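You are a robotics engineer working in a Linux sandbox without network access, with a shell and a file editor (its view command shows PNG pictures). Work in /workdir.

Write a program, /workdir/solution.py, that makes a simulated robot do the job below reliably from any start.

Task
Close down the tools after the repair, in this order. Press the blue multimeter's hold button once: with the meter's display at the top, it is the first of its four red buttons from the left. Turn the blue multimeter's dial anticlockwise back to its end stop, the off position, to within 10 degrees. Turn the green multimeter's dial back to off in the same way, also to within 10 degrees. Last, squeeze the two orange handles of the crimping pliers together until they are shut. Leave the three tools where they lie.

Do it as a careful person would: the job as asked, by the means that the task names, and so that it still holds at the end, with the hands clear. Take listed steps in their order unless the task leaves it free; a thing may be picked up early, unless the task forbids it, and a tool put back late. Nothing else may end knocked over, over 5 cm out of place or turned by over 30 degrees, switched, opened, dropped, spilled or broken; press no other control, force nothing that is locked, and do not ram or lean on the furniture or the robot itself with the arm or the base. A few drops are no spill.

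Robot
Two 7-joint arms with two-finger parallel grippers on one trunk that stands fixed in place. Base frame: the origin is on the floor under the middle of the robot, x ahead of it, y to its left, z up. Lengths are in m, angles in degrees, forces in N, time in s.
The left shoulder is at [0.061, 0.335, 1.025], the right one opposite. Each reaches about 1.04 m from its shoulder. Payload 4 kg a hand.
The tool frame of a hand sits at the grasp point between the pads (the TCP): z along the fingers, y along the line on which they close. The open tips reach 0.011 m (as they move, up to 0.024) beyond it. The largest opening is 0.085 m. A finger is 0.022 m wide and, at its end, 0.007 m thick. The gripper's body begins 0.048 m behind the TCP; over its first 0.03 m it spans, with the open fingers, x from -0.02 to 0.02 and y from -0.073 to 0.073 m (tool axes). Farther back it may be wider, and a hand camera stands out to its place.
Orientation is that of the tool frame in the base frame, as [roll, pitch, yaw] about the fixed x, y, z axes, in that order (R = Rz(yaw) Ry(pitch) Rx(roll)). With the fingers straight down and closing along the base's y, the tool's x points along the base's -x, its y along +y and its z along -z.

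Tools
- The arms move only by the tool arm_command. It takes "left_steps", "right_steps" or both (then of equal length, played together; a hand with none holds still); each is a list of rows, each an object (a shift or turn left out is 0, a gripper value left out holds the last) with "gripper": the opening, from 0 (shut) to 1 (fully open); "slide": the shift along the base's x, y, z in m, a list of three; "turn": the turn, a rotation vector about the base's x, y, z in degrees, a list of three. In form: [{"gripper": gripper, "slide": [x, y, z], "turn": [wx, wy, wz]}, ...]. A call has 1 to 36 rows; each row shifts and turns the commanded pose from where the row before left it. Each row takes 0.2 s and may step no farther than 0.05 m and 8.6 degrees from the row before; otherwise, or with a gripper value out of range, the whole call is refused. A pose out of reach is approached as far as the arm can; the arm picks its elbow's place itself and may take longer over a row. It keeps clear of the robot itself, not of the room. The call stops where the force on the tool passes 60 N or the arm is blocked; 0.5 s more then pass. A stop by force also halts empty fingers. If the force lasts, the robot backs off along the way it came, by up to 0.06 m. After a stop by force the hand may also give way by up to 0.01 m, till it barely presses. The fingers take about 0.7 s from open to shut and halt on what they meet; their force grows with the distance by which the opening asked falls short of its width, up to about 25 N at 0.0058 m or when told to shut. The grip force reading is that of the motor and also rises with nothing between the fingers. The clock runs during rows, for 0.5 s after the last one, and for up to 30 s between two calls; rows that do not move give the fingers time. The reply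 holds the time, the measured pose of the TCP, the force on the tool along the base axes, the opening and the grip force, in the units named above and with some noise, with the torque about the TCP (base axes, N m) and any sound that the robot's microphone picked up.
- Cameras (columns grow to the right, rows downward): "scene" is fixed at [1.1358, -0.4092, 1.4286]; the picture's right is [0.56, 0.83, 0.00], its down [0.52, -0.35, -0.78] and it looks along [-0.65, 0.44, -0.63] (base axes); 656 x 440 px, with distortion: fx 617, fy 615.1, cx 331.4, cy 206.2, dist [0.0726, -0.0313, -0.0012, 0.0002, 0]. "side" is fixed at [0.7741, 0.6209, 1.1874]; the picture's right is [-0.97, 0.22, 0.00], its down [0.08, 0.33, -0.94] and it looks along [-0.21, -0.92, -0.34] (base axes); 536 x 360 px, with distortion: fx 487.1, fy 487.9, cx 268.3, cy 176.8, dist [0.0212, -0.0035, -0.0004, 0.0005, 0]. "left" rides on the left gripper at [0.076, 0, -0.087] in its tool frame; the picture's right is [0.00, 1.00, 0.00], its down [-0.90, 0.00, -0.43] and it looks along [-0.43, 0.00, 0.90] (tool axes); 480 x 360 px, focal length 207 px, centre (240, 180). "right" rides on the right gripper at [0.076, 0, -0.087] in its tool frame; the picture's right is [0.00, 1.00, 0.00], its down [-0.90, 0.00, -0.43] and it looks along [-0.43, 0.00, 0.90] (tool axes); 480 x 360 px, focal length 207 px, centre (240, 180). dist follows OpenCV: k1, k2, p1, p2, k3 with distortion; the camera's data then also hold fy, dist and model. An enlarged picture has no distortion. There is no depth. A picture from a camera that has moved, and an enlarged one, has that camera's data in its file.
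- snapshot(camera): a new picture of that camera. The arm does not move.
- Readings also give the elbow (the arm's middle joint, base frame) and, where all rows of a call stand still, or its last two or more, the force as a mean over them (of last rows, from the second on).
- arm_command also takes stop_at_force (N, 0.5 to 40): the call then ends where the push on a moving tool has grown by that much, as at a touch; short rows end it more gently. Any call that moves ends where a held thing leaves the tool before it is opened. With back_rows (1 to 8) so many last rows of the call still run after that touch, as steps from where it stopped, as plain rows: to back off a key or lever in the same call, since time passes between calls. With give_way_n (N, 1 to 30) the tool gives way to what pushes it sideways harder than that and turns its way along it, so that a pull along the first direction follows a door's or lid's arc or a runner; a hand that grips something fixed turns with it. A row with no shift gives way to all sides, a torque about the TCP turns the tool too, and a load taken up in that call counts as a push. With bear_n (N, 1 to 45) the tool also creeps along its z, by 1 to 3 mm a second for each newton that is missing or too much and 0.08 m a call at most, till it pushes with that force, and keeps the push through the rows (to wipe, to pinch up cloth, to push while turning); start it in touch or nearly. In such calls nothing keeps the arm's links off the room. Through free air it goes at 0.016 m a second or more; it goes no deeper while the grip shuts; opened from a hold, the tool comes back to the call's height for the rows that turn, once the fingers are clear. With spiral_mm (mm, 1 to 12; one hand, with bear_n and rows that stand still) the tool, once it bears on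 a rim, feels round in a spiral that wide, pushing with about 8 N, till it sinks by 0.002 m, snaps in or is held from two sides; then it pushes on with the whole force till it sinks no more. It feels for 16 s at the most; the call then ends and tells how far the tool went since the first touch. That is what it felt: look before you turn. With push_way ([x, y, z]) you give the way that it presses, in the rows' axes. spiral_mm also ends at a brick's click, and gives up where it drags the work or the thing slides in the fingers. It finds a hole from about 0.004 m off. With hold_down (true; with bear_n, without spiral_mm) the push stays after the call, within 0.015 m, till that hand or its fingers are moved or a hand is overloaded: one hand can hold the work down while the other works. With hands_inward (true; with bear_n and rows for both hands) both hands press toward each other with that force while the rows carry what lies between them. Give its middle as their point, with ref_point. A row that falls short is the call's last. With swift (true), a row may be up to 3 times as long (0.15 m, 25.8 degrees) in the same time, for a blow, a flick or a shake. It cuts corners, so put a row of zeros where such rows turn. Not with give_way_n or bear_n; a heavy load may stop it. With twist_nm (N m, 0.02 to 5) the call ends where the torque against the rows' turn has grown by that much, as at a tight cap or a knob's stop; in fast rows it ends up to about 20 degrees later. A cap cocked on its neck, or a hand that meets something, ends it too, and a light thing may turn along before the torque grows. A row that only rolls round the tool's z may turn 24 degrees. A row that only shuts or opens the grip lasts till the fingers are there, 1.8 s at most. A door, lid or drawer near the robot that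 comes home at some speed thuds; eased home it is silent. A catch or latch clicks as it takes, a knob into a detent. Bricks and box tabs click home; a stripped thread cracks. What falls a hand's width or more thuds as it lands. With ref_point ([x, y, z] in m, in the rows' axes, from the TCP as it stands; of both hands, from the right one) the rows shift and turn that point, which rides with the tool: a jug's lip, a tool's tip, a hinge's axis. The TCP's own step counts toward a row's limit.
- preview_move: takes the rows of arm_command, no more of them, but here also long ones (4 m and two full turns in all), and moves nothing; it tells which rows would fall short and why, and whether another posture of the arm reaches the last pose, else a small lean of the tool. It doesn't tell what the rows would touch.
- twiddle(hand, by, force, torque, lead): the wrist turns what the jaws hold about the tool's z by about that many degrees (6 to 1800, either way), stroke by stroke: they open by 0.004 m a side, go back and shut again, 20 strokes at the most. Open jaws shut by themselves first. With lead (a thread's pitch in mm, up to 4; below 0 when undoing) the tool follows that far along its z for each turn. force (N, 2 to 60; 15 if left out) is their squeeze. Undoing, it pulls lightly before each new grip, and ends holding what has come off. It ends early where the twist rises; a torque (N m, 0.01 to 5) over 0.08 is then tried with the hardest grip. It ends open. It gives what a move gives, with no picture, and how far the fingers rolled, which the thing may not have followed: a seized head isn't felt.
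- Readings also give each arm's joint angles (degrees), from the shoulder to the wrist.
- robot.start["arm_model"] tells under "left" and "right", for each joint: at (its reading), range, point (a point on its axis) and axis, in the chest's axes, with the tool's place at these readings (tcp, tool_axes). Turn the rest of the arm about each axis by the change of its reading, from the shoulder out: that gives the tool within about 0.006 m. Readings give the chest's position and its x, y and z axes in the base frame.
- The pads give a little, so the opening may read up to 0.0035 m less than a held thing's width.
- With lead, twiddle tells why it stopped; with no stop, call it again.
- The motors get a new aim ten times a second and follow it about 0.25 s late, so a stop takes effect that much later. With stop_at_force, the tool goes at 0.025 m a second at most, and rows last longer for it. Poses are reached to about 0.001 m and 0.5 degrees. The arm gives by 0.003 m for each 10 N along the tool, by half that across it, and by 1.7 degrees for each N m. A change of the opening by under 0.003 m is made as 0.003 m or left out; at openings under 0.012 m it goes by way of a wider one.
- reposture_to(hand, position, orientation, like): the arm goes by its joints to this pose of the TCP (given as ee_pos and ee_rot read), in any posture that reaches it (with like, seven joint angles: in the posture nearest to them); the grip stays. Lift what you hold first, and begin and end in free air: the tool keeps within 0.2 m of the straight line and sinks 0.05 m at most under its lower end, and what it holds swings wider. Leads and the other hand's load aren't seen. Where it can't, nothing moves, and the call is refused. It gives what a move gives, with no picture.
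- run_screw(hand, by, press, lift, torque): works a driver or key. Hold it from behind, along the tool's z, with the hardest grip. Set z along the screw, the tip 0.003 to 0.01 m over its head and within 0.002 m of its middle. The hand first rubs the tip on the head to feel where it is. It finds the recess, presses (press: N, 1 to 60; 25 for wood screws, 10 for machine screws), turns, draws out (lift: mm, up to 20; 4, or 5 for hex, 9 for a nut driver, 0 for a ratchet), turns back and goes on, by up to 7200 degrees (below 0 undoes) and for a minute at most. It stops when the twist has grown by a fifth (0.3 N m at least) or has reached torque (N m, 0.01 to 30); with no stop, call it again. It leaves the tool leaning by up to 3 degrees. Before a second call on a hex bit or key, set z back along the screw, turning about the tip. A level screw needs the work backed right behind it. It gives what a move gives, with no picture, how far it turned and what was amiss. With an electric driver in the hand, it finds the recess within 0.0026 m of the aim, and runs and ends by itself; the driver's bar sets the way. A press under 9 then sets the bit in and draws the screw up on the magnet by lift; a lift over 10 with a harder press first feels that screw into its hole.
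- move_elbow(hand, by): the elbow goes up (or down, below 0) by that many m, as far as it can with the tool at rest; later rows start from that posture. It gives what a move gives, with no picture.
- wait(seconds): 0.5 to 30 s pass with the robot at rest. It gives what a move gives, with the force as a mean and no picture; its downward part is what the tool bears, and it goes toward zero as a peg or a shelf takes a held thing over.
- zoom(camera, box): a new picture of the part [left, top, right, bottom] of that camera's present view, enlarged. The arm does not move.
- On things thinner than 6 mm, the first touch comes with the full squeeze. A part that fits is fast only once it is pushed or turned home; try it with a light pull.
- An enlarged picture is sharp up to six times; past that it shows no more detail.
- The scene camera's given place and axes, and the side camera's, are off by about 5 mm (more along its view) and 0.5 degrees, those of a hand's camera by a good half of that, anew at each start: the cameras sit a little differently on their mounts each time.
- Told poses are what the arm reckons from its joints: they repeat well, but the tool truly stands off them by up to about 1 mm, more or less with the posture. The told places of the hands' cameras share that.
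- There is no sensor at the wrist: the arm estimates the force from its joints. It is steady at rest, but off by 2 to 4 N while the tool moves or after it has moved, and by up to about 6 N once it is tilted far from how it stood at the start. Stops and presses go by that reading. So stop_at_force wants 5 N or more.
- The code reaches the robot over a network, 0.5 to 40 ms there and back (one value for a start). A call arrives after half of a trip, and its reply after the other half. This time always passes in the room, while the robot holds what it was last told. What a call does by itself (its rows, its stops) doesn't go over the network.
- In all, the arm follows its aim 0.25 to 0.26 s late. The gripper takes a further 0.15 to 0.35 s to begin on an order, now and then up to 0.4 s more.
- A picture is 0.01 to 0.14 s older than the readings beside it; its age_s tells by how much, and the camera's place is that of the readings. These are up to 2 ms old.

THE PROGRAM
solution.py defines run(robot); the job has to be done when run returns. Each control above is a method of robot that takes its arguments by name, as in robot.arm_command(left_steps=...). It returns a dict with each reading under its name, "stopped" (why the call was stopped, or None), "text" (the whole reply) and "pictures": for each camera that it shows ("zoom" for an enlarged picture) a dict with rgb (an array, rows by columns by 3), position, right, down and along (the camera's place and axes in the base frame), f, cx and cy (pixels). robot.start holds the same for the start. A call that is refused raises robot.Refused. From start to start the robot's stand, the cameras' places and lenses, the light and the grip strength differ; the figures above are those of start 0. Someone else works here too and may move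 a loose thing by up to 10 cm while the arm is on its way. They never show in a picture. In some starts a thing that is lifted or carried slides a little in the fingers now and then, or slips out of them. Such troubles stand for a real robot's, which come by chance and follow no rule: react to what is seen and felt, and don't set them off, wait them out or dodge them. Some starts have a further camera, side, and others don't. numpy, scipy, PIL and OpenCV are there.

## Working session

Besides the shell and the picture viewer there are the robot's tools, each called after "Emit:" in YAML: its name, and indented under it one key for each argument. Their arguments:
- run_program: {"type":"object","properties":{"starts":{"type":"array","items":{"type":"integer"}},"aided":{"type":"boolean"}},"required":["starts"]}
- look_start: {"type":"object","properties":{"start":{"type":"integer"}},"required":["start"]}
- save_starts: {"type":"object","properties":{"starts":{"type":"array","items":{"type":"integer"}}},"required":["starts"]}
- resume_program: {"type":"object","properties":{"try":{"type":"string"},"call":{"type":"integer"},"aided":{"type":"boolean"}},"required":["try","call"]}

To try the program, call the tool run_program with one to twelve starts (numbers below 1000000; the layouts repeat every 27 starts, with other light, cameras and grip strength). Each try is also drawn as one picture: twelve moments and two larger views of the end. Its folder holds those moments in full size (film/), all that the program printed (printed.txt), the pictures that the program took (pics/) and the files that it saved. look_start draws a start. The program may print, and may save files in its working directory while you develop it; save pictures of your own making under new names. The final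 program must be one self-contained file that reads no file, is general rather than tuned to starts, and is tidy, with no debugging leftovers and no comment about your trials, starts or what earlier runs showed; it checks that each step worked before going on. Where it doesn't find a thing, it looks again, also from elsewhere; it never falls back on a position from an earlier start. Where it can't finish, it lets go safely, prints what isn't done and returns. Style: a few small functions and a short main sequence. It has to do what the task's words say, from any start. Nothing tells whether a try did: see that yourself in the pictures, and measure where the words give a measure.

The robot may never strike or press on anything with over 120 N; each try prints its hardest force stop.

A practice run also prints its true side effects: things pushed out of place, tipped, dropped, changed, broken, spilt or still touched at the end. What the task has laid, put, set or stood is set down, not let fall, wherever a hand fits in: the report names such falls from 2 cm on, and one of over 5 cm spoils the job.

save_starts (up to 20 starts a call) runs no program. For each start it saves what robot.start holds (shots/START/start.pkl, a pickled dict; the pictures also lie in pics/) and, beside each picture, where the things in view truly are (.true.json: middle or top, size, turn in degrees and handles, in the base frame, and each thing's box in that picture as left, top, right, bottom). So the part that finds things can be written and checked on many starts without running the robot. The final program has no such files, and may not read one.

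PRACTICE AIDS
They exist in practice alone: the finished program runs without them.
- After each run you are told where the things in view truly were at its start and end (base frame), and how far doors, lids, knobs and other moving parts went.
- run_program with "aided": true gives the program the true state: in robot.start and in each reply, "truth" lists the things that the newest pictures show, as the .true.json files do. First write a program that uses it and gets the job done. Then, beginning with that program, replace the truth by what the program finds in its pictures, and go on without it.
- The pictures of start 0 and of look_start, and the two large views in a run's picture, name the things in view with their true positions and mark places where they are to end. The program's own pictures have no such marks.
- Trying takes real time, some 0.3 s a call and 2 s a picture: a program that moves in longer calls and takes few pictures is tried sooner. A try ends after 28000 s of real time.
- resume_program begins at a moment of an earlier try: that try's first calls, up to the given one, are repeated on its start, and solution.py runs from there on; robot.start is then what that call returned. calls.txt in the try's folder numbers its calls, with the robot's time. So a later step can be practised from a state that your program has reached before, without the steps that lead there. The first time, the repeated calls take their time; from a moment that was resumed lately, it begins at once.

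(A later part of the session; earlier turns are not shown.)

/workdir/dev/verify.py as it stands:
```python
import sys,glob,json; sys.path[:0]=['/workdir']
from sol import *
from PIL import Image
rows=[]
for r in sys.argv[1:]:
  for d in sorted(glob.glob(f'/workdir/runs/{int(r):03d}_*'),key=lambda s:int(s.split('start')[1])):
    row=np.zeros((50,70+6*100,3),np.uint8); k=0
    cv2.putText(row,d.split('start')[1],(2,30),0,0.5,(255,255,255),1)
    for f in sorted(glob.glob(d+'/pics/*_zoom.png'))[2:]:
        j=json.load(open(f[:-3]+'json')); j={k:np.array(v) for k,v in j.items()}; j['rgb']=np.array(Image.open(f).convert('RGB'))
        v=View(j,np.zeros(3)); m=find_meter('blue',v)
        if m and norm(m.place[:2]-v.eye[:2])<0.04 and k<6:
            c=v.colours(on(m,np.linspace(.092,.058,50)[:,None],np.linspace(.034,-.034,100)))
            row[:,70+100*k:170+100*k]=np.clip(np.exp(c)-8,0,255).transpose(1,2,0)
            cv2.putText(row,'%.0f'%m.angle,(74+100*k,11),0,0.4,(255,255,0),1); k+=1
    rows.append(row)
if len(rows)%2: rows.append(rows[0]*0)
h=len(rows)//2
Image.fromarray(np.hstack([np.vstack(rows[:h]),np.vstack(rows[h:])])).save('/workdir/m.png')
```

Emit:
run_program:
  starts: [108,109,110,138,139,140,1005,1006,1007,27009,27010,27020]

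```text
start 108: the program ran to its end; ended at 178 s after 116 calls; force stops 0; side effects: none; picture: runs/031_start108/film.png
truly, at the start (base frame, m): blue multimeter hold button middle [0.843, -0.045, 0.84], slid to -0.0 (shut 0.0, open 0.002); blue multimeter dial middle [0.8, -0.07, 0.843], turned to 90.0 degrees (shut 0.0, open 180.0); green multimeter dial middle [0.82, 0.11, 0.843], turned to 135.0 degrees (shut 0.0, open 180.0); crimping pliers handle middle [0.726, -0.238, 0.808], turned to 24.0 degrees (shut 0.0, open 28.0); crimping pliers middle [0.783, -0.252, 0.808], turned -90.0 degrees; black bench probe middle [0.715, 0.039, 0.83], turned -138.0 degrees; black lead plug middle [0.751, 0.11, 0.842], turned -90.0 degrees; red lead plug middle [0.751, 0.088, 0.842], turned -90.0 degrees; blue multimeter rel button middle [0.843, -0.095, 0.84], slid to -0.0 (shut 0.0, open 0.002); blue multimeter middle [0.817, -0.07, 0.819], turned -90.0 degrees; blue multimeter max button middle [0.843, -0.079, 0.84], slid to -0.0 (shut 0.0, open 0.002); black bench lead middle [0.806, 0.155, 0.831]
truly, at the end (base frame, m): blue multimeter hold button middle [0.842, -0.046, 0.84], slid to -0.0 (shut 0.0, open 0.002); blue multimeter dial middle [0.8, -0.071, 0.843], turned to 0.3 degrees (shut 0.0, open 180.0); green multimeter dial middle [0.819, 0.109, 0.843], turned to 0.2 degrees (shut 0.0, open 180.0); crimping pliers handle middle [0.739, -0.233, 0.808], turned to -0.0 degrees (shut 0.0, open 28.0); crimping pliers middle [0.776, -0.254, 0.808], turned -78.0 degrees; black lead plug middle [0.749, 0.109, 0.842], turned -90.0 degrees; black bench lead middle [0.806, 0.154, 0.831]; red lead plug middle [0.75, 0.087, 0.842],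 turned -90.0 degrees; relay middle [0.91, -0.35, 0.82], turned -40.0 degrees; blue ring lug middle [0.891, -0.476, 0.803], turned -85.0 degrees; black bench probe middle [0.715, 0.038, 0.83], turned -138.0 degrees; green multimeter hold button middle [0.862, 0.134, 0.84], slid to -0.0 (shut 0.0, open 0.002)
truly, parts that move: blue multimeter hold button slides from 0 (shut) to 2 (open) mm: -0 at the start, -0 to 1.5 on the way, -0 at the end; blue multimeter dial turns from 0 (shut) to 180 (open) degrees: 90 at the start, 0.3 to 90 on the way, 0.3 at the end; green multimeter dial turns from 0 (shut) to 180 (open) degrees: 135 at the start, 0.2 to 135 on the way, 0.2 at the end; crimping pliers handle turns from 0 (shut) to 28 (open) degrees: 24 at the start, -0 to 24 on the way, -0 at the end; blue multimeter rel button slides from 0 (shut) to 2 (open) mm: -0 at the start, -0 to -0 on the way, -0 at the end; blue multimeter max button slides from 0 (shut) to 2 (open) mm: -0 at the start, -0 to -0 on the way, -0 at the end; green multimeter hold button slides from 0 (shut) to 2 (open) mm: -0 at the start, -0 to -0 on the way, -0 at the end; blue multimeter light button slides from 0 (shut) to 2 (open) mm: -0 at the start, -0 to -0 on the way, -0 at the end
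Done: press HOLD
Done: turn the blue meter off
Done: turn the green meter off
Done: shut the pliers

start 109: the program ran to its end; ended at 177 s after 119 calls; force stops 0; side effects: none; picture: runs/031_start109/film.png
truly, at the start (base frame, m): blue multimeter hold button middle [0.843, 0.055, 0.84], slid to -0.0 (shut 0.0, open 0.002); blue multimeter dial middle [0.8, 0.03, 0.843], turned to 90.0 degrees (shut 0.0, open 180.0); green multimeter dial middle [0.82, 0.21, 0.843], turned to 135.0 degrees (shut 0.0, open 180.0); crimping pliers handle middle [0.726, -0.138, 0.808], turned to 24.0 degrees (shut 0.0, open 28.0); black bench probe middle [0.715, 0.139, 0.83], turned -138.0 degrees; crimping pliers middle [0.783, -0.152, 0.808], turned -90.0 degrees; red lead plug middle [0.751, 0.188, 0.842], turned -90.0 degrees; black lead plug middle [0.751, 0.21, 0.842], turned -90.0 degrees
truly, at the end (base frame, m): blue multimeter hold button middle [0.843, 0.056, 0.84], slid to -0.0 (shut 0.0, open 0.002); blue multimeter dial middle [0.8, 0.031, 0.843], turned to 0.0 degrees (shut 0.0, open 180.0); green multimeter dial middle [0.819, 0.209, 0.843], turned to 0.4 degrees (shut 0.0, open 180.0); crimping pliers handle middle [0.741, -0.134, 0.808], turned to -0.0 degrees (shut 0.0, open 28.0); black lead plug middle [0.75, 0.209, 0.842], turned -90.0 degrees; red lead plug middle [0.75, 0.187, 0.842], turned -90.0 degrees; black bench lead middle [0.807, 0.255, 0.831]; black bench probe middle [0.718, 0.139, 0.827], turned -140.0 degrees; green multimeter hold button middle [0.862, 0.234, 0.84], slid to -0.0 (shut 0.0, open 0.002); green multimeter middle [0.836, 0.209, 0.819], turned -90.0 degrees; green multimeter light button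 middle [0.862, 0.218, 0.84], slid to -0.0 (shut 0.0, open 0.002); red bench probe middle [0.775, 0.151, 0.806], turned 175.0 degrees; green multimeter max button middle [0.862, 0.201, 0.84], slid to -0.0 (shut 0.0, open 0.002); blue ring lug middle [0.891, -0.376, 0.803], turned -85.0 degrees; crimping pliers middle [0.778, -0.154, 0.808], turned -77.0 degrees; green multimeter rel button middle [0.862, 0.184, 0.84], slid to -0.0 (shut 0.0, open 0.002)
truly, parts that move: blue multimeter hold button slides from 0 (shut) to 2 (open) mm: -0 at the start, -0 to 1.5 on the way, -0 at the end; blue multimeter dial turns from 0 (shut) to 180 (open) degrees: 90 at the start, -0 to 90 on the way, 0 at the end; green multimeter dial turns from 0 (shut) to 180 (open) degrees: 135 at the start, 0.4 to 135.2 on the way, 0.4 at the end; crimping pliers handle turns from 0 (shut) to 28 (open) degrees: 24 at the start, -0 to 24 on the way, -0 at the end; right bench drawer slides from 0 (shut) to 320 (open) mm: 0 at the start, 0 to 0 on the way, 0 at the end; green multimeter hold button slides from 0 (shut) to 2 (open) mm: -0 at the start, -0 to -0 on the way, -0 at the end; green multimeter light button slides from 0 (shut) to 2 (open) mm: -0 at the start, -0 to -0 on the way, -0 at the end; green multimeter max button slides from 0 (shut) to 2 (open) mm: -0 at the start, -0 to -0 on the way, -0 at the end
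Done: press HOLD
Done: turn the blue meter off
Done: turn the green meter off
Done: shut the pliers

start 110: the program ran to its end; ended at 185 s after 118 calls; force stops 0; side effects: none; picture: runs/031_start110/film.png
truly, at the start (base frame, m): blue multimeter hold button middle [0.843, 0.005, 0.84], slid to -0.0 (shut 0.0, open 0.002); blue multimeter dial middle [0.8, -0.02, 0.843], turned to 90.0 degrees (shut 0.0, open 180.0); green multimeter dial middle [0.82, 0.16, 0.843], turned to 135.0 degrees (shut 0.0, open 180.0); crimping pliers handle middle [0.726, -0.188, 0.808], turned to 24.0 degrees (shut 0.0, open 28.0); black bench probe middle [0.715, 0.089, 0.83], turned -138.0 degrees; red lead plug middle [0.751, 0.138, 0.842], turned -90.0 degrees; black lead plug middle [0.751, 0.16, 0.842], turned -90.0 degrees; red bench probe middle [0.775, 0.101, 0.806], turned 175.0 degrees; black bench lead middle [0.806, 0.205, 0.831]
truly, at the end (base frame, m): blue multimeter hold button middle [0.843, 0.006, 0.84], slid to -0.0 (shut 0.0, open 0.002); blue multimeter dial middle [0.8, -0.02, 0.843], turned to 0.0 degrees (shut 0.0, open 180.0); green multimeter dial middle [0.821, 0.16, 0.843], turned to 0.1 degrees (shut 0.0, open 180.0); crimping pliers handle middle [0.738, -0.184, 0.808], turned to -0.0 degrees (shut 0.0, open 28.0); black lead plug middle [0.751, 0.16, 0.842], turned -90.0 degrees; red lead plug middle [0.751, 0.138, 0.842], turned -90.0 degrees; black bench lead middle [0.807, 0.205, 0.831]; crimping pliers middle [0.776, -0.204, 0.808], turned -78.0 degrees; black bench probe middle [0.715, 0.089, 0.83], turned -138.0 degrees; blue ring lug middle [0.891, -0.426, 0.803], turned -85.0 degrees; green multimeter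 hold button middle [0.864, 0.185, 0.84], slid to -0.0 (shut 0.0, open 0.002); green multimeter light button middle [0.864, 0.169, 0.84], slid to -0.0 (shut 0.0, open 0.002); green multimeter middle [0.838, 0.16, 0.819], turned -90.0 degrees; relay middle [0.91, -0.3, 0.82], turned -40.0 degrees; green multimeter max button middle [0.864, 0.152, 0.84], slid to -0.0 (shut 0.0, open 0.002); red bench probe middle [0.775, 0.1, 0.806], turned 175.0 degrees
truly, parts that move: blue multimeter hold button slides from 0 (shut) to 2 (open) mm: -0 at the start, -0 to 1.5 on the way, -0 at the end; blue multimeter dial turns from 0 (shut) to 180 (open) degrees: 90 at the start, -0 to 90 on the way, 0 at the end; green multimeter dial turns from 0 (shut) to 180 (open) degrees: 135 at the start, 0.1 to 135.7 on the way, 0.1 at the end; crimping pliers handle turns from 0 (shut) to 28 (open) degrees: 24 at the start, -0 to 24 on the way, -0 at the end; green multimeter hold button slides from 0 (shut) to 2 (open) mm: -0 at the start, -0 to -0 on the way, -0 at the end; green multimeter light button slides from 0 (shut) to 2 (open) mm: -0 at the start, -0 to -0 on the way, -0 at the end; green multimeter max button slides from 0 (shut) to 2 (open) mm: -0 at the start, -0 to -0 on the way, -0 at the end; blue multimeter light button slides from 0 (shut) to 2 (open) mm: -0 at the start, -0 to -0 on the way, -0 at the end
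Done: press HOLD
Done: turn the blue meter off
Done: turn the green meter off
Done: shut the pliers

start 138: the program ran to its end; ended at 184 s after 117 calls; force stops 0; side effects: none; picture: runs/031_start138/film.png
truly, at the start (base frame, m): blue multimeter hold button middle [0.843, -0.045, 0.84], slid to -0.0 (shut 0.0, open 0.002); blue multimeter dial middle [0.8, -0.07, 0.843], turned to 90.0 degrees (shut 0.0, open 180.0); green multimeter dial middle [0.82, 0.11, 0.843], turned to 135.0 degrees (shut 0.0, open 180.0); crimping pliers handle middle [0.726, -0.238, 0.808], turned to 24.0 degrees (shut 0.0, open 28.0); black lead plug middle [0.751, 0.11, 0.842], turned -90.0 degrees; black bench probe middle [0.715, 0.039, 0.83], turned -138.0 degrees; red lead plug middle [0.751, 0.088, 0.842], turned -90.0 degrees; black bench lead middle [0.806, 0.155, 0.831]; red bench probe middle [0.775, 0.051, 0.806], turned 175.0 degrees; green multimeter middle [0.837, 0.11, 0.819], turned -90.0 degrees; green multimeter hold button middle [0.863, 0.135, 0.84], slid to -0.0 (shut 0.0, open 0.002); green multimeter light button middle [0.863, 0.118, 0.84], slid to -0.0 (shut 0.0, open 0.002); green multimeter max button middle [0.863, 0.101, 0.84], slid to -0.0 (shut 0.0, open 0.002); green multimeter rel button middle [0.863, 0.085, 0.84], slid to -0.0 (shut 0.0, open 0.002); red bench lead middle [0.862, 0.03, 0.81]; left bench drawer middle [0.755, 0.04, 0.684], slid to 0.0 (shut 0.0, open 0.32)
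truly, at the end (base frame, m): blue multimeter hold button middle [0.843, -0.045, 0.84], slid to -0.0 (shut 0.0, open 0.002); blue multimeter dial middle [0.8, -0.07, 0.843], turned to 0.0 degrees (shut 0.0, open 180.0); green multimeter dial middle [0.82, 0.11, 0.843], turned to 0.4 degrees (shut 0.0, open 180.0); crimping pliers handle middle [0.739, -0.234, 0.808], turned to -0.0 degrees (shut 0.0, open 28.0); crimping pliers middle [0.776, -0.255, 0.808], turned -78.0 degrees; black lead plug middle [0.75, 0.11, 0.842], turned -90.0 degrees; black bench lead middle [0.806, 0.155, 0.831]; red lead plug middle [0.75, 0.088, 0.842], turned -90.0 degrees; relay middle [0.91, -0.35, 0.82], turned -40.0 degrees; blue ring lug middle [0.891, -0.476, 0.803], turned -85.0 degrees; black bench probe middle [0.715, 0.039, 0.83], turned -138.0 degrees; green multimeter hold button middle [0.863, 0.135, 0.84], slid to -0.0 (shut 0.0, open 0.002)
truly, parts that move: blue multimeter hold button slides from 0 (shut) to 2 (open) mm: -0 at the start, -0 to 1.5 on the way, -0 at the end; blue multimeter dial turns from 0 (shut) to 180 (open) degrees: 90 at the start, 0 to 90.2 on the way, 0 at the end; green multimeter dial turns from 0 (shut) to 180 (open) degrees: 135 at the start, 0.1 to 135.7 on the way, 0.4 at the end; crimping pliers handle turns from 0 (shut) to 28 (open) degrees: 24 at the start, -0 to 24 on the way, -0 at the end; green multimeter hold button slides from 0 (shut) to 2 (open) mm: -0 at the start, -0 to -0 on the way, -0 at the end; green multimeter light button slides from 0 (shut) to 2 (open) mm: -0 at the start, -0 to -0 on the way, -0 at the end; green multimeter max button slides from 0 (shut) to 2 (open) mm: -0 at the start, -0 to -0 on the way, -0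 at the end; green multimeter rel button slides from 0 (shut) to 2 (open) mm: -0 at the start, -0 to -0 on the way, -0 at the end
Done: press HOLD
Done: turn the blue meter off
Done: turn the green meter off
Done: shut the pliers

start 139: the program ran to its end; ended at 180 s after 122 calls; force stops 0; side effects: none; picture: runs/031_start139/film.png
truly, at the start (base frame, m): blue multimeter hold button middle [0.843, 0.055, 0.84], slid to -0.0 (shut 0.0, open 0.002); blue multimeter dial middle [0.8, 0.03, 0.843], turned to 90.0 degrees (shut 0.0, open 180.0); green multimeter dial middle [0.82, 0.21, 0.843], turned to 135.0 degrees (shut 0.0, open 180.0); crimping pliers handle middle [0.726, -0.138, 0.808], turned to 24.0 degrees (shut 0.0, open 28.0); black bench probe middle [0.715, 0.139, 0.83], turned -138.0 degrees; red lead plug middle [0.751, 0.188, 0.842], turned -90.0 degrees; black lead plug middle [0.751, 0.21, 0.842], turned -90.0 degrees; crimping pliers middle [0.783, -0.152, 0.808], turned -90.0 degrees
truly, at the end (base frame, m): blue multimeter hold button middle [0.842, 0.054, 0.84], slid to -0.0 (shut 0.0, open 0.002); blue multimeter dial middle [0.799, 0.028, 0.843], turned to 0.3 degrees (shut 0.0, open 180.0); green multimeter dial middle [0.821, 0.211, 0.843], turned to 0.0 degrees (shut 0.0, open 180.0); crimping pliers handle middle [0.74, -0.133, 0.808], turned to -0.0 degrees (shut 0.0, open 28.0); black lead plug middle [0.751, 0.211, 0.842], turned -90.0 degrees; red lead plug middle [0.752, 0.189, 0.842], turned -90.0 degrees; black bench lead middle [0.807, 0.255, 0.831]; black bench probe middle [0.715, 0.139, 0.83], turned -138.0 degrees; green multimeter hold button middle [0.864, 0.236, 0.84], slid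 to -0.0 (shut 0.0, open 0.002); green multimeter middle [0.838, 0.211, 0.819], turned -90.0 degrees; green multimeter light button middle [0.864, 0.22, 0.84], slid to -0.0 (shut 0.0, open 0.002); red bench probe middle [0.775, 0.151, 0.806], turned 175.0 degrees; green multimeter max button middle [0.864, 0.203, 0.84], slid to -0.0 (shut 0.0, open 0.002); blue ring lug middle [0.891, -0.376, 0.803], turned -85.0 degrees; crimping pliers middle [0.777, -0.153, 0.808], turned -77.0 degrees; green multimeter rel button middle [0.864, 0.186, 0.84], slid to -0.0 (shut 0.0, open 0.002)
truly, parts that move: blue multimeter hold button slides from 0 (shut) to 2 (open) mm: -0 at the start, -0 to 1.5 on the way, -0 at the end; blue multimeter dial turns from 0 (shut) to 180 (open) degrees: 90 at the start, 0.3 to 90 on the way, 0.3 at the end; green multimeter dial turns from 0 (shut) to 180 (open) degrees: 135 at the start, -0 to 135 on the way, 0 at the end; crimping pliers handle turns from 0 (shut) to 28 (open) degrees: 24 at the start, -0 to 24 on the way, -0 at the end; right bench drawer slides from 0 (shut) to 320 (open) mm: 0 at the start, 0 to 0 on the way, 0 at the end; green multimeter hold button slides from 0 (shut) to 2 (open) mm: -0 at the start, -0 to -0 on the way, -0 at the end; green multimeter light button slides from 0 (shut) to 2 (open) mm: -0 at the start, -0 to -0 on the way, -0 at the end; green multimeter max button slides from 0 (shut) to 2 (open) mm: -0 at the start, -0 to -0 on the way, -0 at the end
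Done: press HOLD
Done: turn the blue meter off
Done: turn the green meter off
Done: shut the pliers

start 140: the program ran to its end; ended at 184 s after 118 calls; force stops 0; side effects: none; picture: runs/031_start140/film.png
truly, at the start (base frame, m): blue multimeter hold button middle [0.843, 0.005, 0.84], slid to -0.0 (shut 0.0, open 0.002); blue multimeter dial middle [0.8, -0.02, 0.843], turned to 90.0 degrees (shut 0.0, open 180.0); green multimeter dial middle [0.82, 0.16, 0.843], turned to 135.0 degrees (shut 0.0, open 180.0); crimping pliers handle middle [0.726, -0.188, 0.808], turned to 24.0 degrees (shut 0.0, open 28.0); black bench probe middle [0.715, 0.089, 0.83], turned -138.0 degrees; red lead plug middle [0.751, 0.138, 0.842], turned -90.0 degrees; black lead plug middle [0.751, 0.16, 0.842], turned -90.0 degrees; crimping pliers middle [0.783, -0.202, 0.808], turned -90.0 degrees
truly, at the end (base frame, m): blue multimeter hold button middle [0.843, 0.005, 0.84], slid to -0.0 (shut 0.0, open 0.002); blue multimeter dial middle [0.8, -0.02, 0.843], turned to 0.0 degrees (shut 0.0, open 180.0); green multimeter dial middle [0.82, 0.16, 0.843], turned to 0.1 degrees (shut 0.0, open 180.0); crimping pliers handle middle [0.738, -0.182, 0.808], turned to -0.0 degrees (shut 0.0, open 28.0); black lead plug middle [0.75, 0.16, 0.842], turned -90.0 degrees; red lead plug middle [0.75, 0.138, 0.842], turned -90.0 degrees; black bench lead middle [0.806, 0.205, 0.831]; crimping pliers middle [0.775, -0.203, 0.808], turned -79.0 degrees; black bench probe middle [0.715, 0.089, 0.83], turned -138.0 degrees; blue ring lug middle [0.891, -0.426, 0.803], turned -85.0 degrees; green multimeter hold button middle [0.863, 0.185, 0.84],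 slid to -0.0 (shut 0.0, open 0.002); green multimeter light button middle [0.863, 0.168, 0.84], slid to -0.0 (shut 0.0, open 0.002); green multimeter middle [0.837, 0.16, 0.819], turned -90.0 degrees; relay middle [0.91, -0.3, 0.82], turned -40.0 degrees; green multimeter max button middle [0.863, 0.152, 0.84], slid to -0.0 (shut 0.0, open 0.002); red bench probe middle [0.775, 0.101, 0.806], turned 175.0 degrees
truly, parts that move: blue multimeter hold button slides from 0 (shut) to 2 (open) mm: -0 at the start, -0 to 1.5 on the way, -0 at the end; blue multimeter dial turns from 0 (shut) to 180 (open) degrees: 90 at the start, -0 to 90 on the way, 0 at the end; green multimeter dial turns from 0 (shut) to 180 (open) degrees: 135 at the start, 0.1 to 135 on the way, 0.1 at the end; crimping pliers handle turns from 0 (shut) to 28 (open) degrees: 24 at the start, -0 to 24 on the way, -0 at the end; green multimeter hold button slides from 0 (shut) to 2 (open) mm: -0 at the start, -0 to -0 on the way, -0 at the end; green multimeter light button slides from 0 (shut) to 2 (open) mm: -0 at the start, -0 to -0 on the way, -0 at the end; green multimeter max button slides from 0 (shut) to 2 (open) mm: -0 at the start, -0 to -0 on the way, -0 at the end; blue multimeter light button slides from 0 (shut) to 2 (open) mm: -0 at the start, -0 to -0 on the way, -0 at the end
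Done: press HOLD
Done: turn the blue meter off
Done: turn the green meter off
Done: shut the pliers

start 1005: the program ran to its end; ended at 181 s after 118 calls; force stops 0; side effects: none; picture: runs/031_start1005/film.png
truly, at the start (base frame, m): blue multimeter hold button middle [0.843, -0.045, 0.84], slid to -0.0 (shut 0.0, open 0.002); blue multimeter dial middle [0.8, -0.07, 0.843], turned to 90.0 degrees (shut 0.0, open 180.0); green multimeter dial middle [0.82, 0.11, 0.843], turned to 135.0 degrees (shut 0.0, open 180.0); crimping pliers handle middle [0.726, -0.238, 0.808], turned to 24.0 degrees (shut 0.0, open 28.0); black bench probe middle [0.715, 0.039, 0.83], turned -138.0 degrees; black lead plug middle [0.751, 0.11, 0.842], turned -90.0 degrees; red lead plug middle [0.751, 0.088, 0.842], turned -90.0 degrees; crimping pliers middle [0.783, -0.252, 0.808], turned -90.0 degrees; black bench lead middle [0.806, 0.155, 0.831]; red bench probe middle [0.775, 0.051, 0.806], turned 175.0 degrees
truly, at the end (base frame, m): blue multimeter hold button middle [0.844, -0.045, 0.84], slid to -0.0 (shut 0.0, open 0.002); blue multimeter dial middle [0.801, -0.07, 0.843], turned to 0.6 degrees (shut 0.0, open 180.0); green multimeter dial middle [0.82, 0.11, 0.843], turned to 0.1 degrees (shut 0.0, open 180.0); crimping pliers handle middle [0.739, -0.234, 0.808], turned to -0.0 degrees (shut 0.0, open 28.0); crimping pliers middle [0.776, -0.255, 0.808], turned -77.0 degrees; black lead plug middle [0.751, 0.111, 0.842], turned -90.0 degrees; black bench lead middle [0.806, 0.155, 0.831]; red lead plug middle [0.751, 0.089, 0.842], turned -90.0 degrees; relay middle [0.91, -0.35, 0.82], turned -40.0 degrees; blue ring lug middle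 [0.891, -0.476, 0.803], turned -85.0 degrees; black bench probe middle [0.715, 0.039, 0.83], turned -138.0 degrees; green multimeter hold button middle [0.863, 0.136, 0.84], slid to -0.0 (shut 0.0, open 0.002)
truly, parts that move: blue multimeter hold button slides from 0 (shut) to 2 (open) mm: -0 at the start, -0 to 1.5 on the way, -0 at the end; blue multimeter dial turns from 0 (shut) to 180 (open) degrees: 90 at the start, 0.6 to 90 on the way, 0.6 at the end; green multimeter dial turns from 0 (shut) to 180 (open) degrees: 135 at the start, 0.1 to 135.4 on the way, 0.1 at the end; crimping pliers handle turns from 0 (shut) to 28 (open) degrees: 24 at the start, -0 to 24 on the way, -0 at the end; green multimeter hold button slides from 0 (shut) to 2 (open) mm: -0 at the start, -0 to -0 on the way, -0 at the end; blue multimeter light button slides from 0 (shut) to 2 (open) mm: -0 at the start, -0 to -0 on the way, -0 at the end; blue multimeter max button slides from 0 (shut) to 2 (open) mm: -0 at the start, -0 to -0 on the way, -0 at the end; blue multimeter rel button slides from 0 (shut) to 2 (open) mm: -0 at the start, -0 to -0 on the way, -0 at the end
Done: press HOLD
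Done: turn the blue meter off
Done: turn the green meter off
Done: shut the pliers

start 1006: the program ran to its end; ended at 182 s after 120 calls; force stops 0; side effects: none; picture: runs/031_start1006/film.png
truly, at the start (base frame, m): blue multimeter hold button middle [0.843, 0.055, 0.84], slid to -0.0 (shut 0.0, open 0.002); blue multimeter dial middle [0.8, 0.03, 0.843], turned to 90.0 degrees (shut 0.0, open 180.0); green multimeter dial middle [0.82, 0.21, 0.843], turned to 135.0 degrees (shut 0.0, open 180.0); crimping pliers handle middle [0.726, -0.138, 0.808], turned to 24.0 degrees (shut 0.0, open 28.0); black bench probe middle [0.715, 0.139, 0.83], turned -138.0 degrees; black lead plug middle [0.751, 0.21, 0.842], turned -90.0 degrees; red lead plug middle [0.751, 0.188, 0.842], turned -90.0 degrees; crimping pliers middle [0.783, -0.152, 0.808], turned -90.0 degrees
truly, at the end (base frame, m): blue multimeter hold button middle [0.843, 0.054, 0.84], slid to -0.0 (shut 0.0, open 0.002); blue multimeter dial middle [0.8, 0.029, 0.843], turned to 0.2 degrees (shut 0.0, open 180.0); green multimeter dial middle [0.82, 0.21, 0.843], turned to 0.5 degrees (shut 0.0, open 180.0); crimping pliers handle middle [0.74, -0.135, 0.808], turned to -0.0 degrees (shut 0.0, open 28.0); black lead plug middle [0.75, 0.21, 0.842], turned -90.0 degrees; red lead plug middle [0.75, 0.188, 0.842], turned -90.0 degrees; black bench lead middle [0.806, 0.255, 0.831]; black bench probe middle [0.715, 0.139, 0.83], turned -138.0 degrees; green multimeter hold button middle [0.863, 0.235, 0.84], slid to -0.0 (shut 0.0, open 0.002); green multimeter middle [0.837, 0.21, 0.819], turned -90.0 degrees; green multimeter light button middle [0.863, 0.219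, 0.84], slid to -0.0 (shut 0.0, open 0.002); red bench probe middle [0.775, 0.151, 0.806], turned 175.0 degrees; green multimeter max button middle [0.863, 0.202, 0.84], slid to -0.0 (shut 0.0, open 0.002); blue ring lug middle [0.891, -0.376, 0.803], turned -85.0 degrees; crimping pliers middle [0.777, -0.155, 0.808], turned -78.0 degrees; green multimeter rel button middle [0.863, 0.185, 0.84], slid to -0.0 (shut 0.0, open 0.002)
truly, parts that move: blue multimeter hold button slides from 0 (shut) to 2 (open) mm: -0 at the start, -0 to 1.5 on the way, -0 at the end; blue multimeter dial turns from 0 (shut) to 180 (open) degrees: 90 at the start, 0.2 to 90 on the way, 0.2 at the end; green multimeter dial turns from 0 (shut) to 180 (open) degrees: 135 at the start, 0.5 to 135 on the way, 0.5 at the end; crimping pliers handle turns from 0 (shut) to 28 (open) degrees: 24 at the start, -0 to 24 on the way, -0 at the end; right bench drawer slides from 0 (shut) to 320 (open) mm: 0 at the start, 0 to 0 on the way, 0 at the end; green multimeter hold button slides from 0 (shut) to 2 (open) mm: -0 at the start, -0 to -0 on the way, -0 at the end; green multimeter light button slides from 0 (shut) to 2 (open) mm: -0 at the start, -0 to -0 on the way, -0 at the end; green multimeter max button slides from 0 (shut) to 2 (open) mm: -0 at the start, -0 to -0 on the way, -0 at the end
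Done: press HOLD
Done: turn the blue meter off
Done: turn the green meter off
Done: shut the pliers

start 1007: the program ran to its end; ended at 181 s after 116 calls; force stops 0; side effects: none; picture: runs/031_start1007/film.png
truly, at the start (base frame, m): blue multimeter hold button middle [0.843, 0.005, 0.84], slid to -0.0 (shut 0.0, open 0.002); blue multimeter dial middle [0.8, -0.02, 0.843], turned to 90.0 degrees (shut 0.0, open 180.0); green multimeter dial middle [0.82, 0.16, 0.843], turned to 135.0 degrees (shut 0.0, open 180.0); crimping pliers handle middle [0.726, -0.188, 0.808], turned to 24.0 degrees (shut 0.0, open 28.0); black bench probe middle [0.715, 0.089, 0.83], turned -138.0 degrees; red lead plug middle [0.751, 0.138, 0.842], turned -90.0 degrees; black lead plug middle [0.751, 0.16, 0.842], turned -90.0 degrees; red bench probe middle [0.775, 0.101, 0.806], turned 175.0 degrees; black bench lead middle [0.806, 0.205, 0.831]
truly, at the end (base frame, m): blue multimeter hold button middle [0.844, 0.006, 0.84], slid to -0.0 (shut 0.0, open 0.002); blue multimeter dial middle [0.801, -0.019, 0.843], turned to 0.1 degrees (shut 0.0, open 180.0); green multimeter dial middle [0.82, 0.161, 0.843], turned to 0.1 degrees (shut 0.0, open 180.0); crimping pliers handle middle [0.739, -0.183, 0.808], turned to -0.0 degrees (shut 0.0, open 28.0); black lead plug middle [0.75, 0.161, 0.842], turned -90.0 degrees; red lead plug middle [0.75, 0.139, 0.842], turned -90.0 degrees; black bench lead middle [0.806, 0.205, 0.831]; crimping pliers middle [0.776, -0.204, 0.808], turned -78.0 degrees; black bench probe middle [0.715, 0.089, 0.83], turned -138.0 degrees; blue ring lug middle [0.891, -0.426, 0.803], turned -85.0 degrees; green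 multimeter hold button middle [0.863, 0.186, 0.84], slid to -0.0 (shut 0.0, open 0.002); green multimeter light button middle [0.863, 0.169, 0.84], slid to -0.0 (shut 0.0, open 0.002); green multimeter middle [0.837, 0.161, 0.819], turned -90.0 degrees; relay middle [0.91, -0.3, 0.82], turned -40.0 degrees; green multimeter max button middle [0.863, 0.152, 0.84], slid to -0.0 (shut 0.0, open 0.002); red bench probe middle [0.775, 0.101, 0.806], turned 175.0 degrees
truly, parts that move: blue multimeter hold button slides from 0 (shut) to 2 (open) mm: -0 at the start, -0 to 1.5 on the way, -0 at the end; blue multimeter dial turns from 0 (shut) to 180 (open) degrees: 90 at the start, 0.1 to 90 on the way, 0.1 at the end; green multimeter dial turns from 0 (shut) to 180 (open) degrees: 135 at the start, 0.1 to 135.2 on the way, 0.1 at the end; crimping pliers handle turns from 0 (shut) to 28 (open) degrees: 24 at the start, -0 to 24 on the way, -0 at the end; green multimeter hold button slides from 0 (shut) to 2 (open) mm: -0 at the start, -0 to -0 on the way, -0 at the end; green multimeter light button slides from 0 (shut) to 2 (open) mm: -0 at the start, -0 to -0 on the way, -0 at the end; green multimeter max button slides from 0 (shut) to 2 (open) mm: -0 at the start, -0 to -0 on the way, -0 at the end; blue multimeter light button slides from 0 (shut) to 2 (open) mm: -0 at the start, -0 to -0 on the way, -0 at the end
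Done: press HOLD
Done: turn the blue meter off
Done: turn the green meter off
Done: shut the pliers

start 27009: the program ran to its end; ended at 184 s after 119 calls; force stops 0; side effects: none; picture: runs/031_start27009/film.png
truly, at the start (base frame, m): blue multimeter hold button middle [0.843, -0.045, 0.84], slid to -0.0 (shut 0.0, open 0.002); blue multimeter dial middle [0.8, -0.07, 0.843], turned to 90.0 degrees (shut 0.0, open 180.0); green multimeter dial middle [0.82, 0.11, 0.843], turned to 135.0 degrees (shut 0.0, open 180.0); crimping pliers handle middle [0.726, -0.238, 0.808], turned to 24.0 degrees (shut 0.0, open 28.0); black bench probe middle [0.715, 0.039, 0.83], turned -138.0 degrees; red lead plug middle [0.751, 0.088, 0.842], turned -90.0 degrees; black lead plug middle [0.751, 0.11, 0.842], turned -90.0 degrees; red bench probe middle [0.775, 0.051, 0.806], turned 175.0 degrees; black bench lead middle [0.806, 0.155, 0.831]; crimping pliers middle [0.783, -0.252, 0.808], turned -90.0 degrees
truly, at the end (base frame, m): blue multimeter hold button middle [0.844, -0.043, 0.84], slid to -0.0 (shut 0.0, open 0.002); blue multimeter dial middle [0.801, -0.068, 0.843], turned to 0.0 degrees (shut 0.0, open 180.0); green multimeter dial middle [0.819, 0.109, 0.843], turned to 0.3 degrees (shut 0.0, open 180.0); crimping pliers handle middle [0.739, -0.234, 0.808], turned to 0.0 degrees (shut 0.0, open 28.0); crimping pliers middle [0.776, -0.254, 0.808], turned -78.0 degrees; black lead plug middle [0.75, 0.109, 0.842], turned -90.0 degrees; black bench lead middle [0.806, 0.154, 0.831]; red lead plug middle [0.75, 0.087, 0.842], turned -90.0 degrees; relay middle [0.91, -0.35, 0.82], turned -40.0 degrees; blue ring lug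 middle [0.891, -0.476, 0.803], turned -85.0 degrees; black bench probe middle [0.715, 0.039, 0.83], turned -139.0 degrees; green multimeter hold button middle [0.862, 0.134, 0.84], slid to -0.0 (shut 0.0, open 0.002)
truly, parts that move: blue multimeter hold button slides from 0 (shut) to 2 (open) mm: -0 at the start, -0 to 1.5 on the way, -0 at the end; blue multimeter dial turns from 0 (shut) to 180 (open) degrees: 90 at the start, -0 to 90 on the way, 0 at the end; green multimeter dial turns from 0 (shut) to 180 (open) degrees: 135 at the start, 0.3 to 135 on the way, 0.3 at the end; crimping pliers handle turns from 0 (shut) to 28 (open) degrees: 24 at the start, 0 to 24 on the way, 0 at the end; green multimeter hold button slides from 0 (shut) to 2 (open) mm: -0 at the start, -0 to -0 on the way, -0 at the end; blue multimeter light button slides from 0 (shut) to 2 (open) mm: -0 at the start, -0 to -0 on the way, -0 at the end; blue multimeter max button slides from 0 (shut) to 2 (open) mm: -0 at the start, -0 to -0 on the way, -0 at the end; blue multimeter rel button slides from 0 (shut) to 2 (open) mm: -0 at the start, -0 to -0 on the way, -0 at the end
Done: press HOLD
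Done: turn the blue meter off
Done: turn the green meter off
Done: shut the pliers

start 27010: the program ran to its end; ended at 187 s after 120 calls; force stops 0; side effects: none; picture: runs/031_start27010/film.png
truly, at the start (base frame, m): blue multimeter hold button middle [0.843, 0.055, 0.84], slid to -0.0 (shut 0.0, open 0.002); blue multimeter dial middle [0.8, 0.03, 0.843], turned to 90.0 degrees (shut 0.0, open 180.0); green multimeter dial middle [0.82, 0.21, 0.843], turned to 135.0 degrees (shut 0.0, open 180.0); crimping pliers handle middle [0.726, -0.138, 0.808], turned to 24.0 degrees (shut 0.0, open 28.0); black bench probe middle [0.715, 0.139, 0.83], turned -138.0 degrees; red lead plug middle [0.751, 0.188, 0.842], turned -90.0 degrees; black lead plug middle [0.751, 0.21, 0.842], turned -90.0 degrees; crimping pliers middle [0.783, -0.152, 0.808], turned -90.0 degrees
truly, at the end (base frame, m): blue multimeter hold button middle [0.844, 0.058, 0.84], slid to -0.0 (shut 0.0, open 0.002); blue multimeter dial middle [0.801, 0.032, 0.843], turned to 0.0 degrees (shut 0.0, open 180.0); green multimeter dial middle [0.819, 0.209, 0.843], turned to 0.8 degrees (shut 0.0, open 180.0); crimping pliers handle middle [0.739, -0.134, 0.808], turned to -0.0 degrees (shut 0.0, open 28.0); black lead plug middle [0.749, 0.209, 0.842], turned -90.0 degrees; red lead plug middle [0.749, 0.187, 0.842], turned -90.0 degrees; black bench lead middle [0.806, 0.254, 0.831]; black bench probe middle [0.716, 0.138, 0.829], turned -139.0 degrees; green multimeter hold button middle [0.862, 0.234, 0.84], slid to -0.0 (shut 0.0, open 0.002); green multimeter middle [0.836, 0.209, 0.819], turned -90.0 degrees; green multimeter light button middle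 [0.862, 0.218, 0.84], slid to -0.0 (shut 0.0, open 0.002); red bench probe middle [0.775, 0.151, 0.806], turned 176.0 degrees; green multimeter max button middle [0.862, 0.201, 0.84], slid to -0.0 (shut 0.0, open 0.002); blue ring lug middle [0.891, -0.376, 0.803], turned -85.0 degrees; crimping pliers middle [0.777, -0.154, 0.808], turned -78.0 degrees; green multimeter rel button middle [0.862, 0.184, 0.84], slid to -0.0 (shut 0.0, open 0.002)
truly, parts that move: blue multimeter hold button slides from 0 (shut) to 2 (open) mm: -0 at the start, -0 to 1.5 on the way, -0 at the end; blue multimeter dial turns from 0 (shut) to 180 (open) degrees: 90 at the start, -0 to 90.5 on the way, 0 at the end; green multimeter dial turns from 0 (shut) to 180 (open) degrees: 135 at the start, 0.8 to 135.1 on the way, 0.8 at the end; crimping pliers handle turns from 0 (shut) to 28 (open) degrees: 24 at the start, -0 to 24 on the way, -0 at the end; right bench drawer slides from 0 (shut) to 320 (open) mm: 0 at the start, 0 to 0 on the way, 0 at the end; green multimeter hold button slides from 0 (shut) to 2 (open) mm: -0 at the start, -0 to -0 on the way, -0 at the end; green multimeter light button slides from 0 (shut) to 2 (open) mm: -0 at the start, -0 to -0 on the way, -0 at the end; green multimeter max button slides from 0 (shut) to 2 (open) mm: -0 at the start, -0 to -0 on the way, -0 at the end
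Done: press HOLD
Done: turn the blue meter off
Done: turn the green meter off
Done: shut the pliers

start 27020: the program ran to its end; ended at 186 s after 120 calls; force stops 0; side effects: none; picture: runs/031_start27020/film.png
truly, at the start (base frame, m): blue multimeter hold button middle [0.843, 0.005, 0.84], slid to -0.0 (shut 0.0, open 0.002); blue multimeter dial middle [0.8, -0.02, 0.843], turned to 90.0 degrees (shut 0.0, open 180.0); green multimeter dial middle [0.82, 0.16, 0.843], turned to 135.0 degrees (shut 0.0, open 180.0); crimping pliers handle middle [0.726, -0.188, 0.808], turned to 24.0 degrees (shut 0.0, open 28.0); black bench probe middle [0.715, 0.089, 0.83], turned -138.0 degrees; black lead plug middle [0.751, 0.16, 0.842], turned -90.0 degrees; red lead plug middle [0.751, 0.138, 0.842], turned -90.0 degrees; black bench lead middle [0.806, 0.205, 0.831]; red bench probe middle [0.775, 0.101, 0.806], turned 175.0 degrees; green multimeter middle [0.837, 0.16, 0.819], turned -90.0 degrees; green multimeter hold button middle [0.863, 0.185, 0.84], slid to -0.0 (shut 0.0, open 0.002); green multimeter light button middle [0.863, 0.168, 0.84], slid to -0.0 (shut 0.0, open 0.002); green multimeter max button middle [0.863, 0.151, 0.84], slid to -0.0 (shut 0.0, open 0.002); green multimeter rel button middle [0.863, 0.135, 0.84], slid to -0.0 (shut 0.0, open 0.002); crimping pliers middle [0.783, -0.202, 0.808], turned -90.0 degrees; blue multimeter middle [0.817, -0.02, 0.819], turned -90.0 degrees
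truly, at the end (base frame, m): blue multimeter hold button middle [0.843, 0.005, 0.84], slid to -0.0 (shut 0.0, open 0.002); blue multimeter dial middle [0.799, -0.02, 0.843], turned to 0.0 degrees (shut 0.0, open 180.0); green multimeter dial middle [0.821, 0.161, 0.843], turned to 0.0 degrees (shut 0.0, open 180.0); crimping pliers handle middle [0.739, -0.185, 0.808], turned to -0.0 degrees (shut 0.0, open 28.0); black lead plug middle [0.752, 0.161, 0.842], turned -90.0 degrees; red lead plug middle [0.752, 0.139, 0.842], turned -90.0 degrees; black bench lead middle [0.807, 0.205, 0.831]; crimping pliers middle [0.776, -0.205, 0.808], turned -77.0 degrees; black bench probe middle [0.715, 0.089, 0.83], turned -138.0 degrees; blue ring lug middle [0.891, -0.426, 0.803], turned -85.0 degrees; green multimeter hold button middle [0.865, 0.186, 0.84], slid to -0.0 (shut 0.0, open 0.002); green multimeter light button middle [0.865, 0.169, 0.84], slid to -0.0 (shut 0.0, open 0.002); green multimeter middle [0.838, 0.161, 0.819], turned -90.0 degrees; relay middle [0.91, -0.3, 0.82], turned -40.0 degrees; red bench probe middle [0.775, 0.1, 0.806], turned 175.0 degrees; green multimeter max button middle [0.864, 0.152, 0.84], slid to -0.0 (shut 0.0, open 0.002)
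truly, parts that move: blue multimeter hold button slides from 0 (shut) to 2 (open) mm: -0 at the start, -0 to 1.5 on the way, -0 at the end; blue multimeter dial turns from 0 (shut) to 180 (open) degrees: 90 at the start, 0 to 90 on the way, 0 at the end; green multimeter dial turns from 0 (shut) to 180 (open) degrees: 135 at the start, -0 to 135.5 on the way, 0 at the end; crimping pliers handle turns from 0 (shut) to 28 (open) degrees: 24 at the start, -0 to 24 on the way, -0 at the end; green multimeter hold button slides from 0 (shut) to 2 (open) mm: -0 at the start, -0 to -0 on the way, -0 at the end; green multimeter light button slides from 0 (shut) to 2 (open) mm: -0 at the start, -0 to -0 on the way, -0 at the end; green multimeter max button slides from 0 (shut) to 2 (open) mm: -0 at the start, -0 to -0 on the way, -0 at the end; green multimeter rel button slides from 0 (shut) to 2 (open) mm: -0 at the start, -0 to -0 on the way, -0 at the end
Done: press HOLD
Done: turn the blue meter off
Done: turn the green meter off
Done: shut the pliers
```

```bash
cd /workdir && cmp sol.py solution.py && echo same && python3 dev/verify.py 31 && grep -n "open(\|pickle\|truth\|print(" solution.py; grep -n "#" solution.py; for d in runs/031_*; do echo $d $(sed -n '17,30p' $d/calls.txt | awk '{printf "%s ", substr($4,1,1)}'); done
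```

```text
same
502:            print("Done:", to_do.pop(0))
504:        print(f"Not done: {', '.join(to_do)} ({reason})")
23:# Gripper and hand camera, in the tool frame.
27:# Multimeter, from the dial's middle on its face.
30:BAR_GRIPS = Grip(0.008, 0.007, 0.005), Grip(0.039, 0.004, 0.003)  # by its sides, by its ends
33:# Pliers, from a point between the handles at half their height.
40:REST = (0.50, 0.05, 0.03)  # from a shoulder: ahead, outward, up
50:# ---------------------------------------------------------------- geometry
84:# ---------------------------------------------------------------- seeing
231:# ---------------------------------------------------------------- moving
376:# ---------------------------------------------------------------- the steps
439:                hand.travel(-0.002 * UP)  # a light push keeps the meter from turning along
runs/031_start1005 z a a s a a a a a s z a a s
runs/031_start1006 s z a a s a a a a a s z a a
runs/031_start1007 z a a s a a a a a s z a a s
runs/031_start108 z a a s a a a a a s z a a s
runs/031_start109 s z a a s a a a a a s z a a
runs/031_start110 z a a s a a a a a s z a a a
runs/031_start138 z a a s a a a a a s z a a s
runs/031_start139 s z a a a s a a a a a s z a
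runs/031_start140 s z a a s a a a a a s z a a
runs/031_start27009 s z a a s a a a a a s z a a
runs/031_start27010 s z a a s a a a a a s z a a
runs/031_start27020 s z a a s a a a a a s z a a
```

View /workdir/m.png

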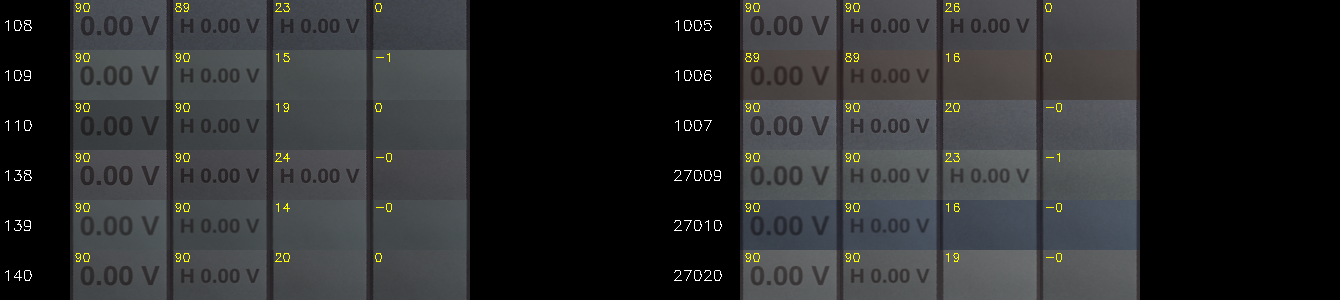

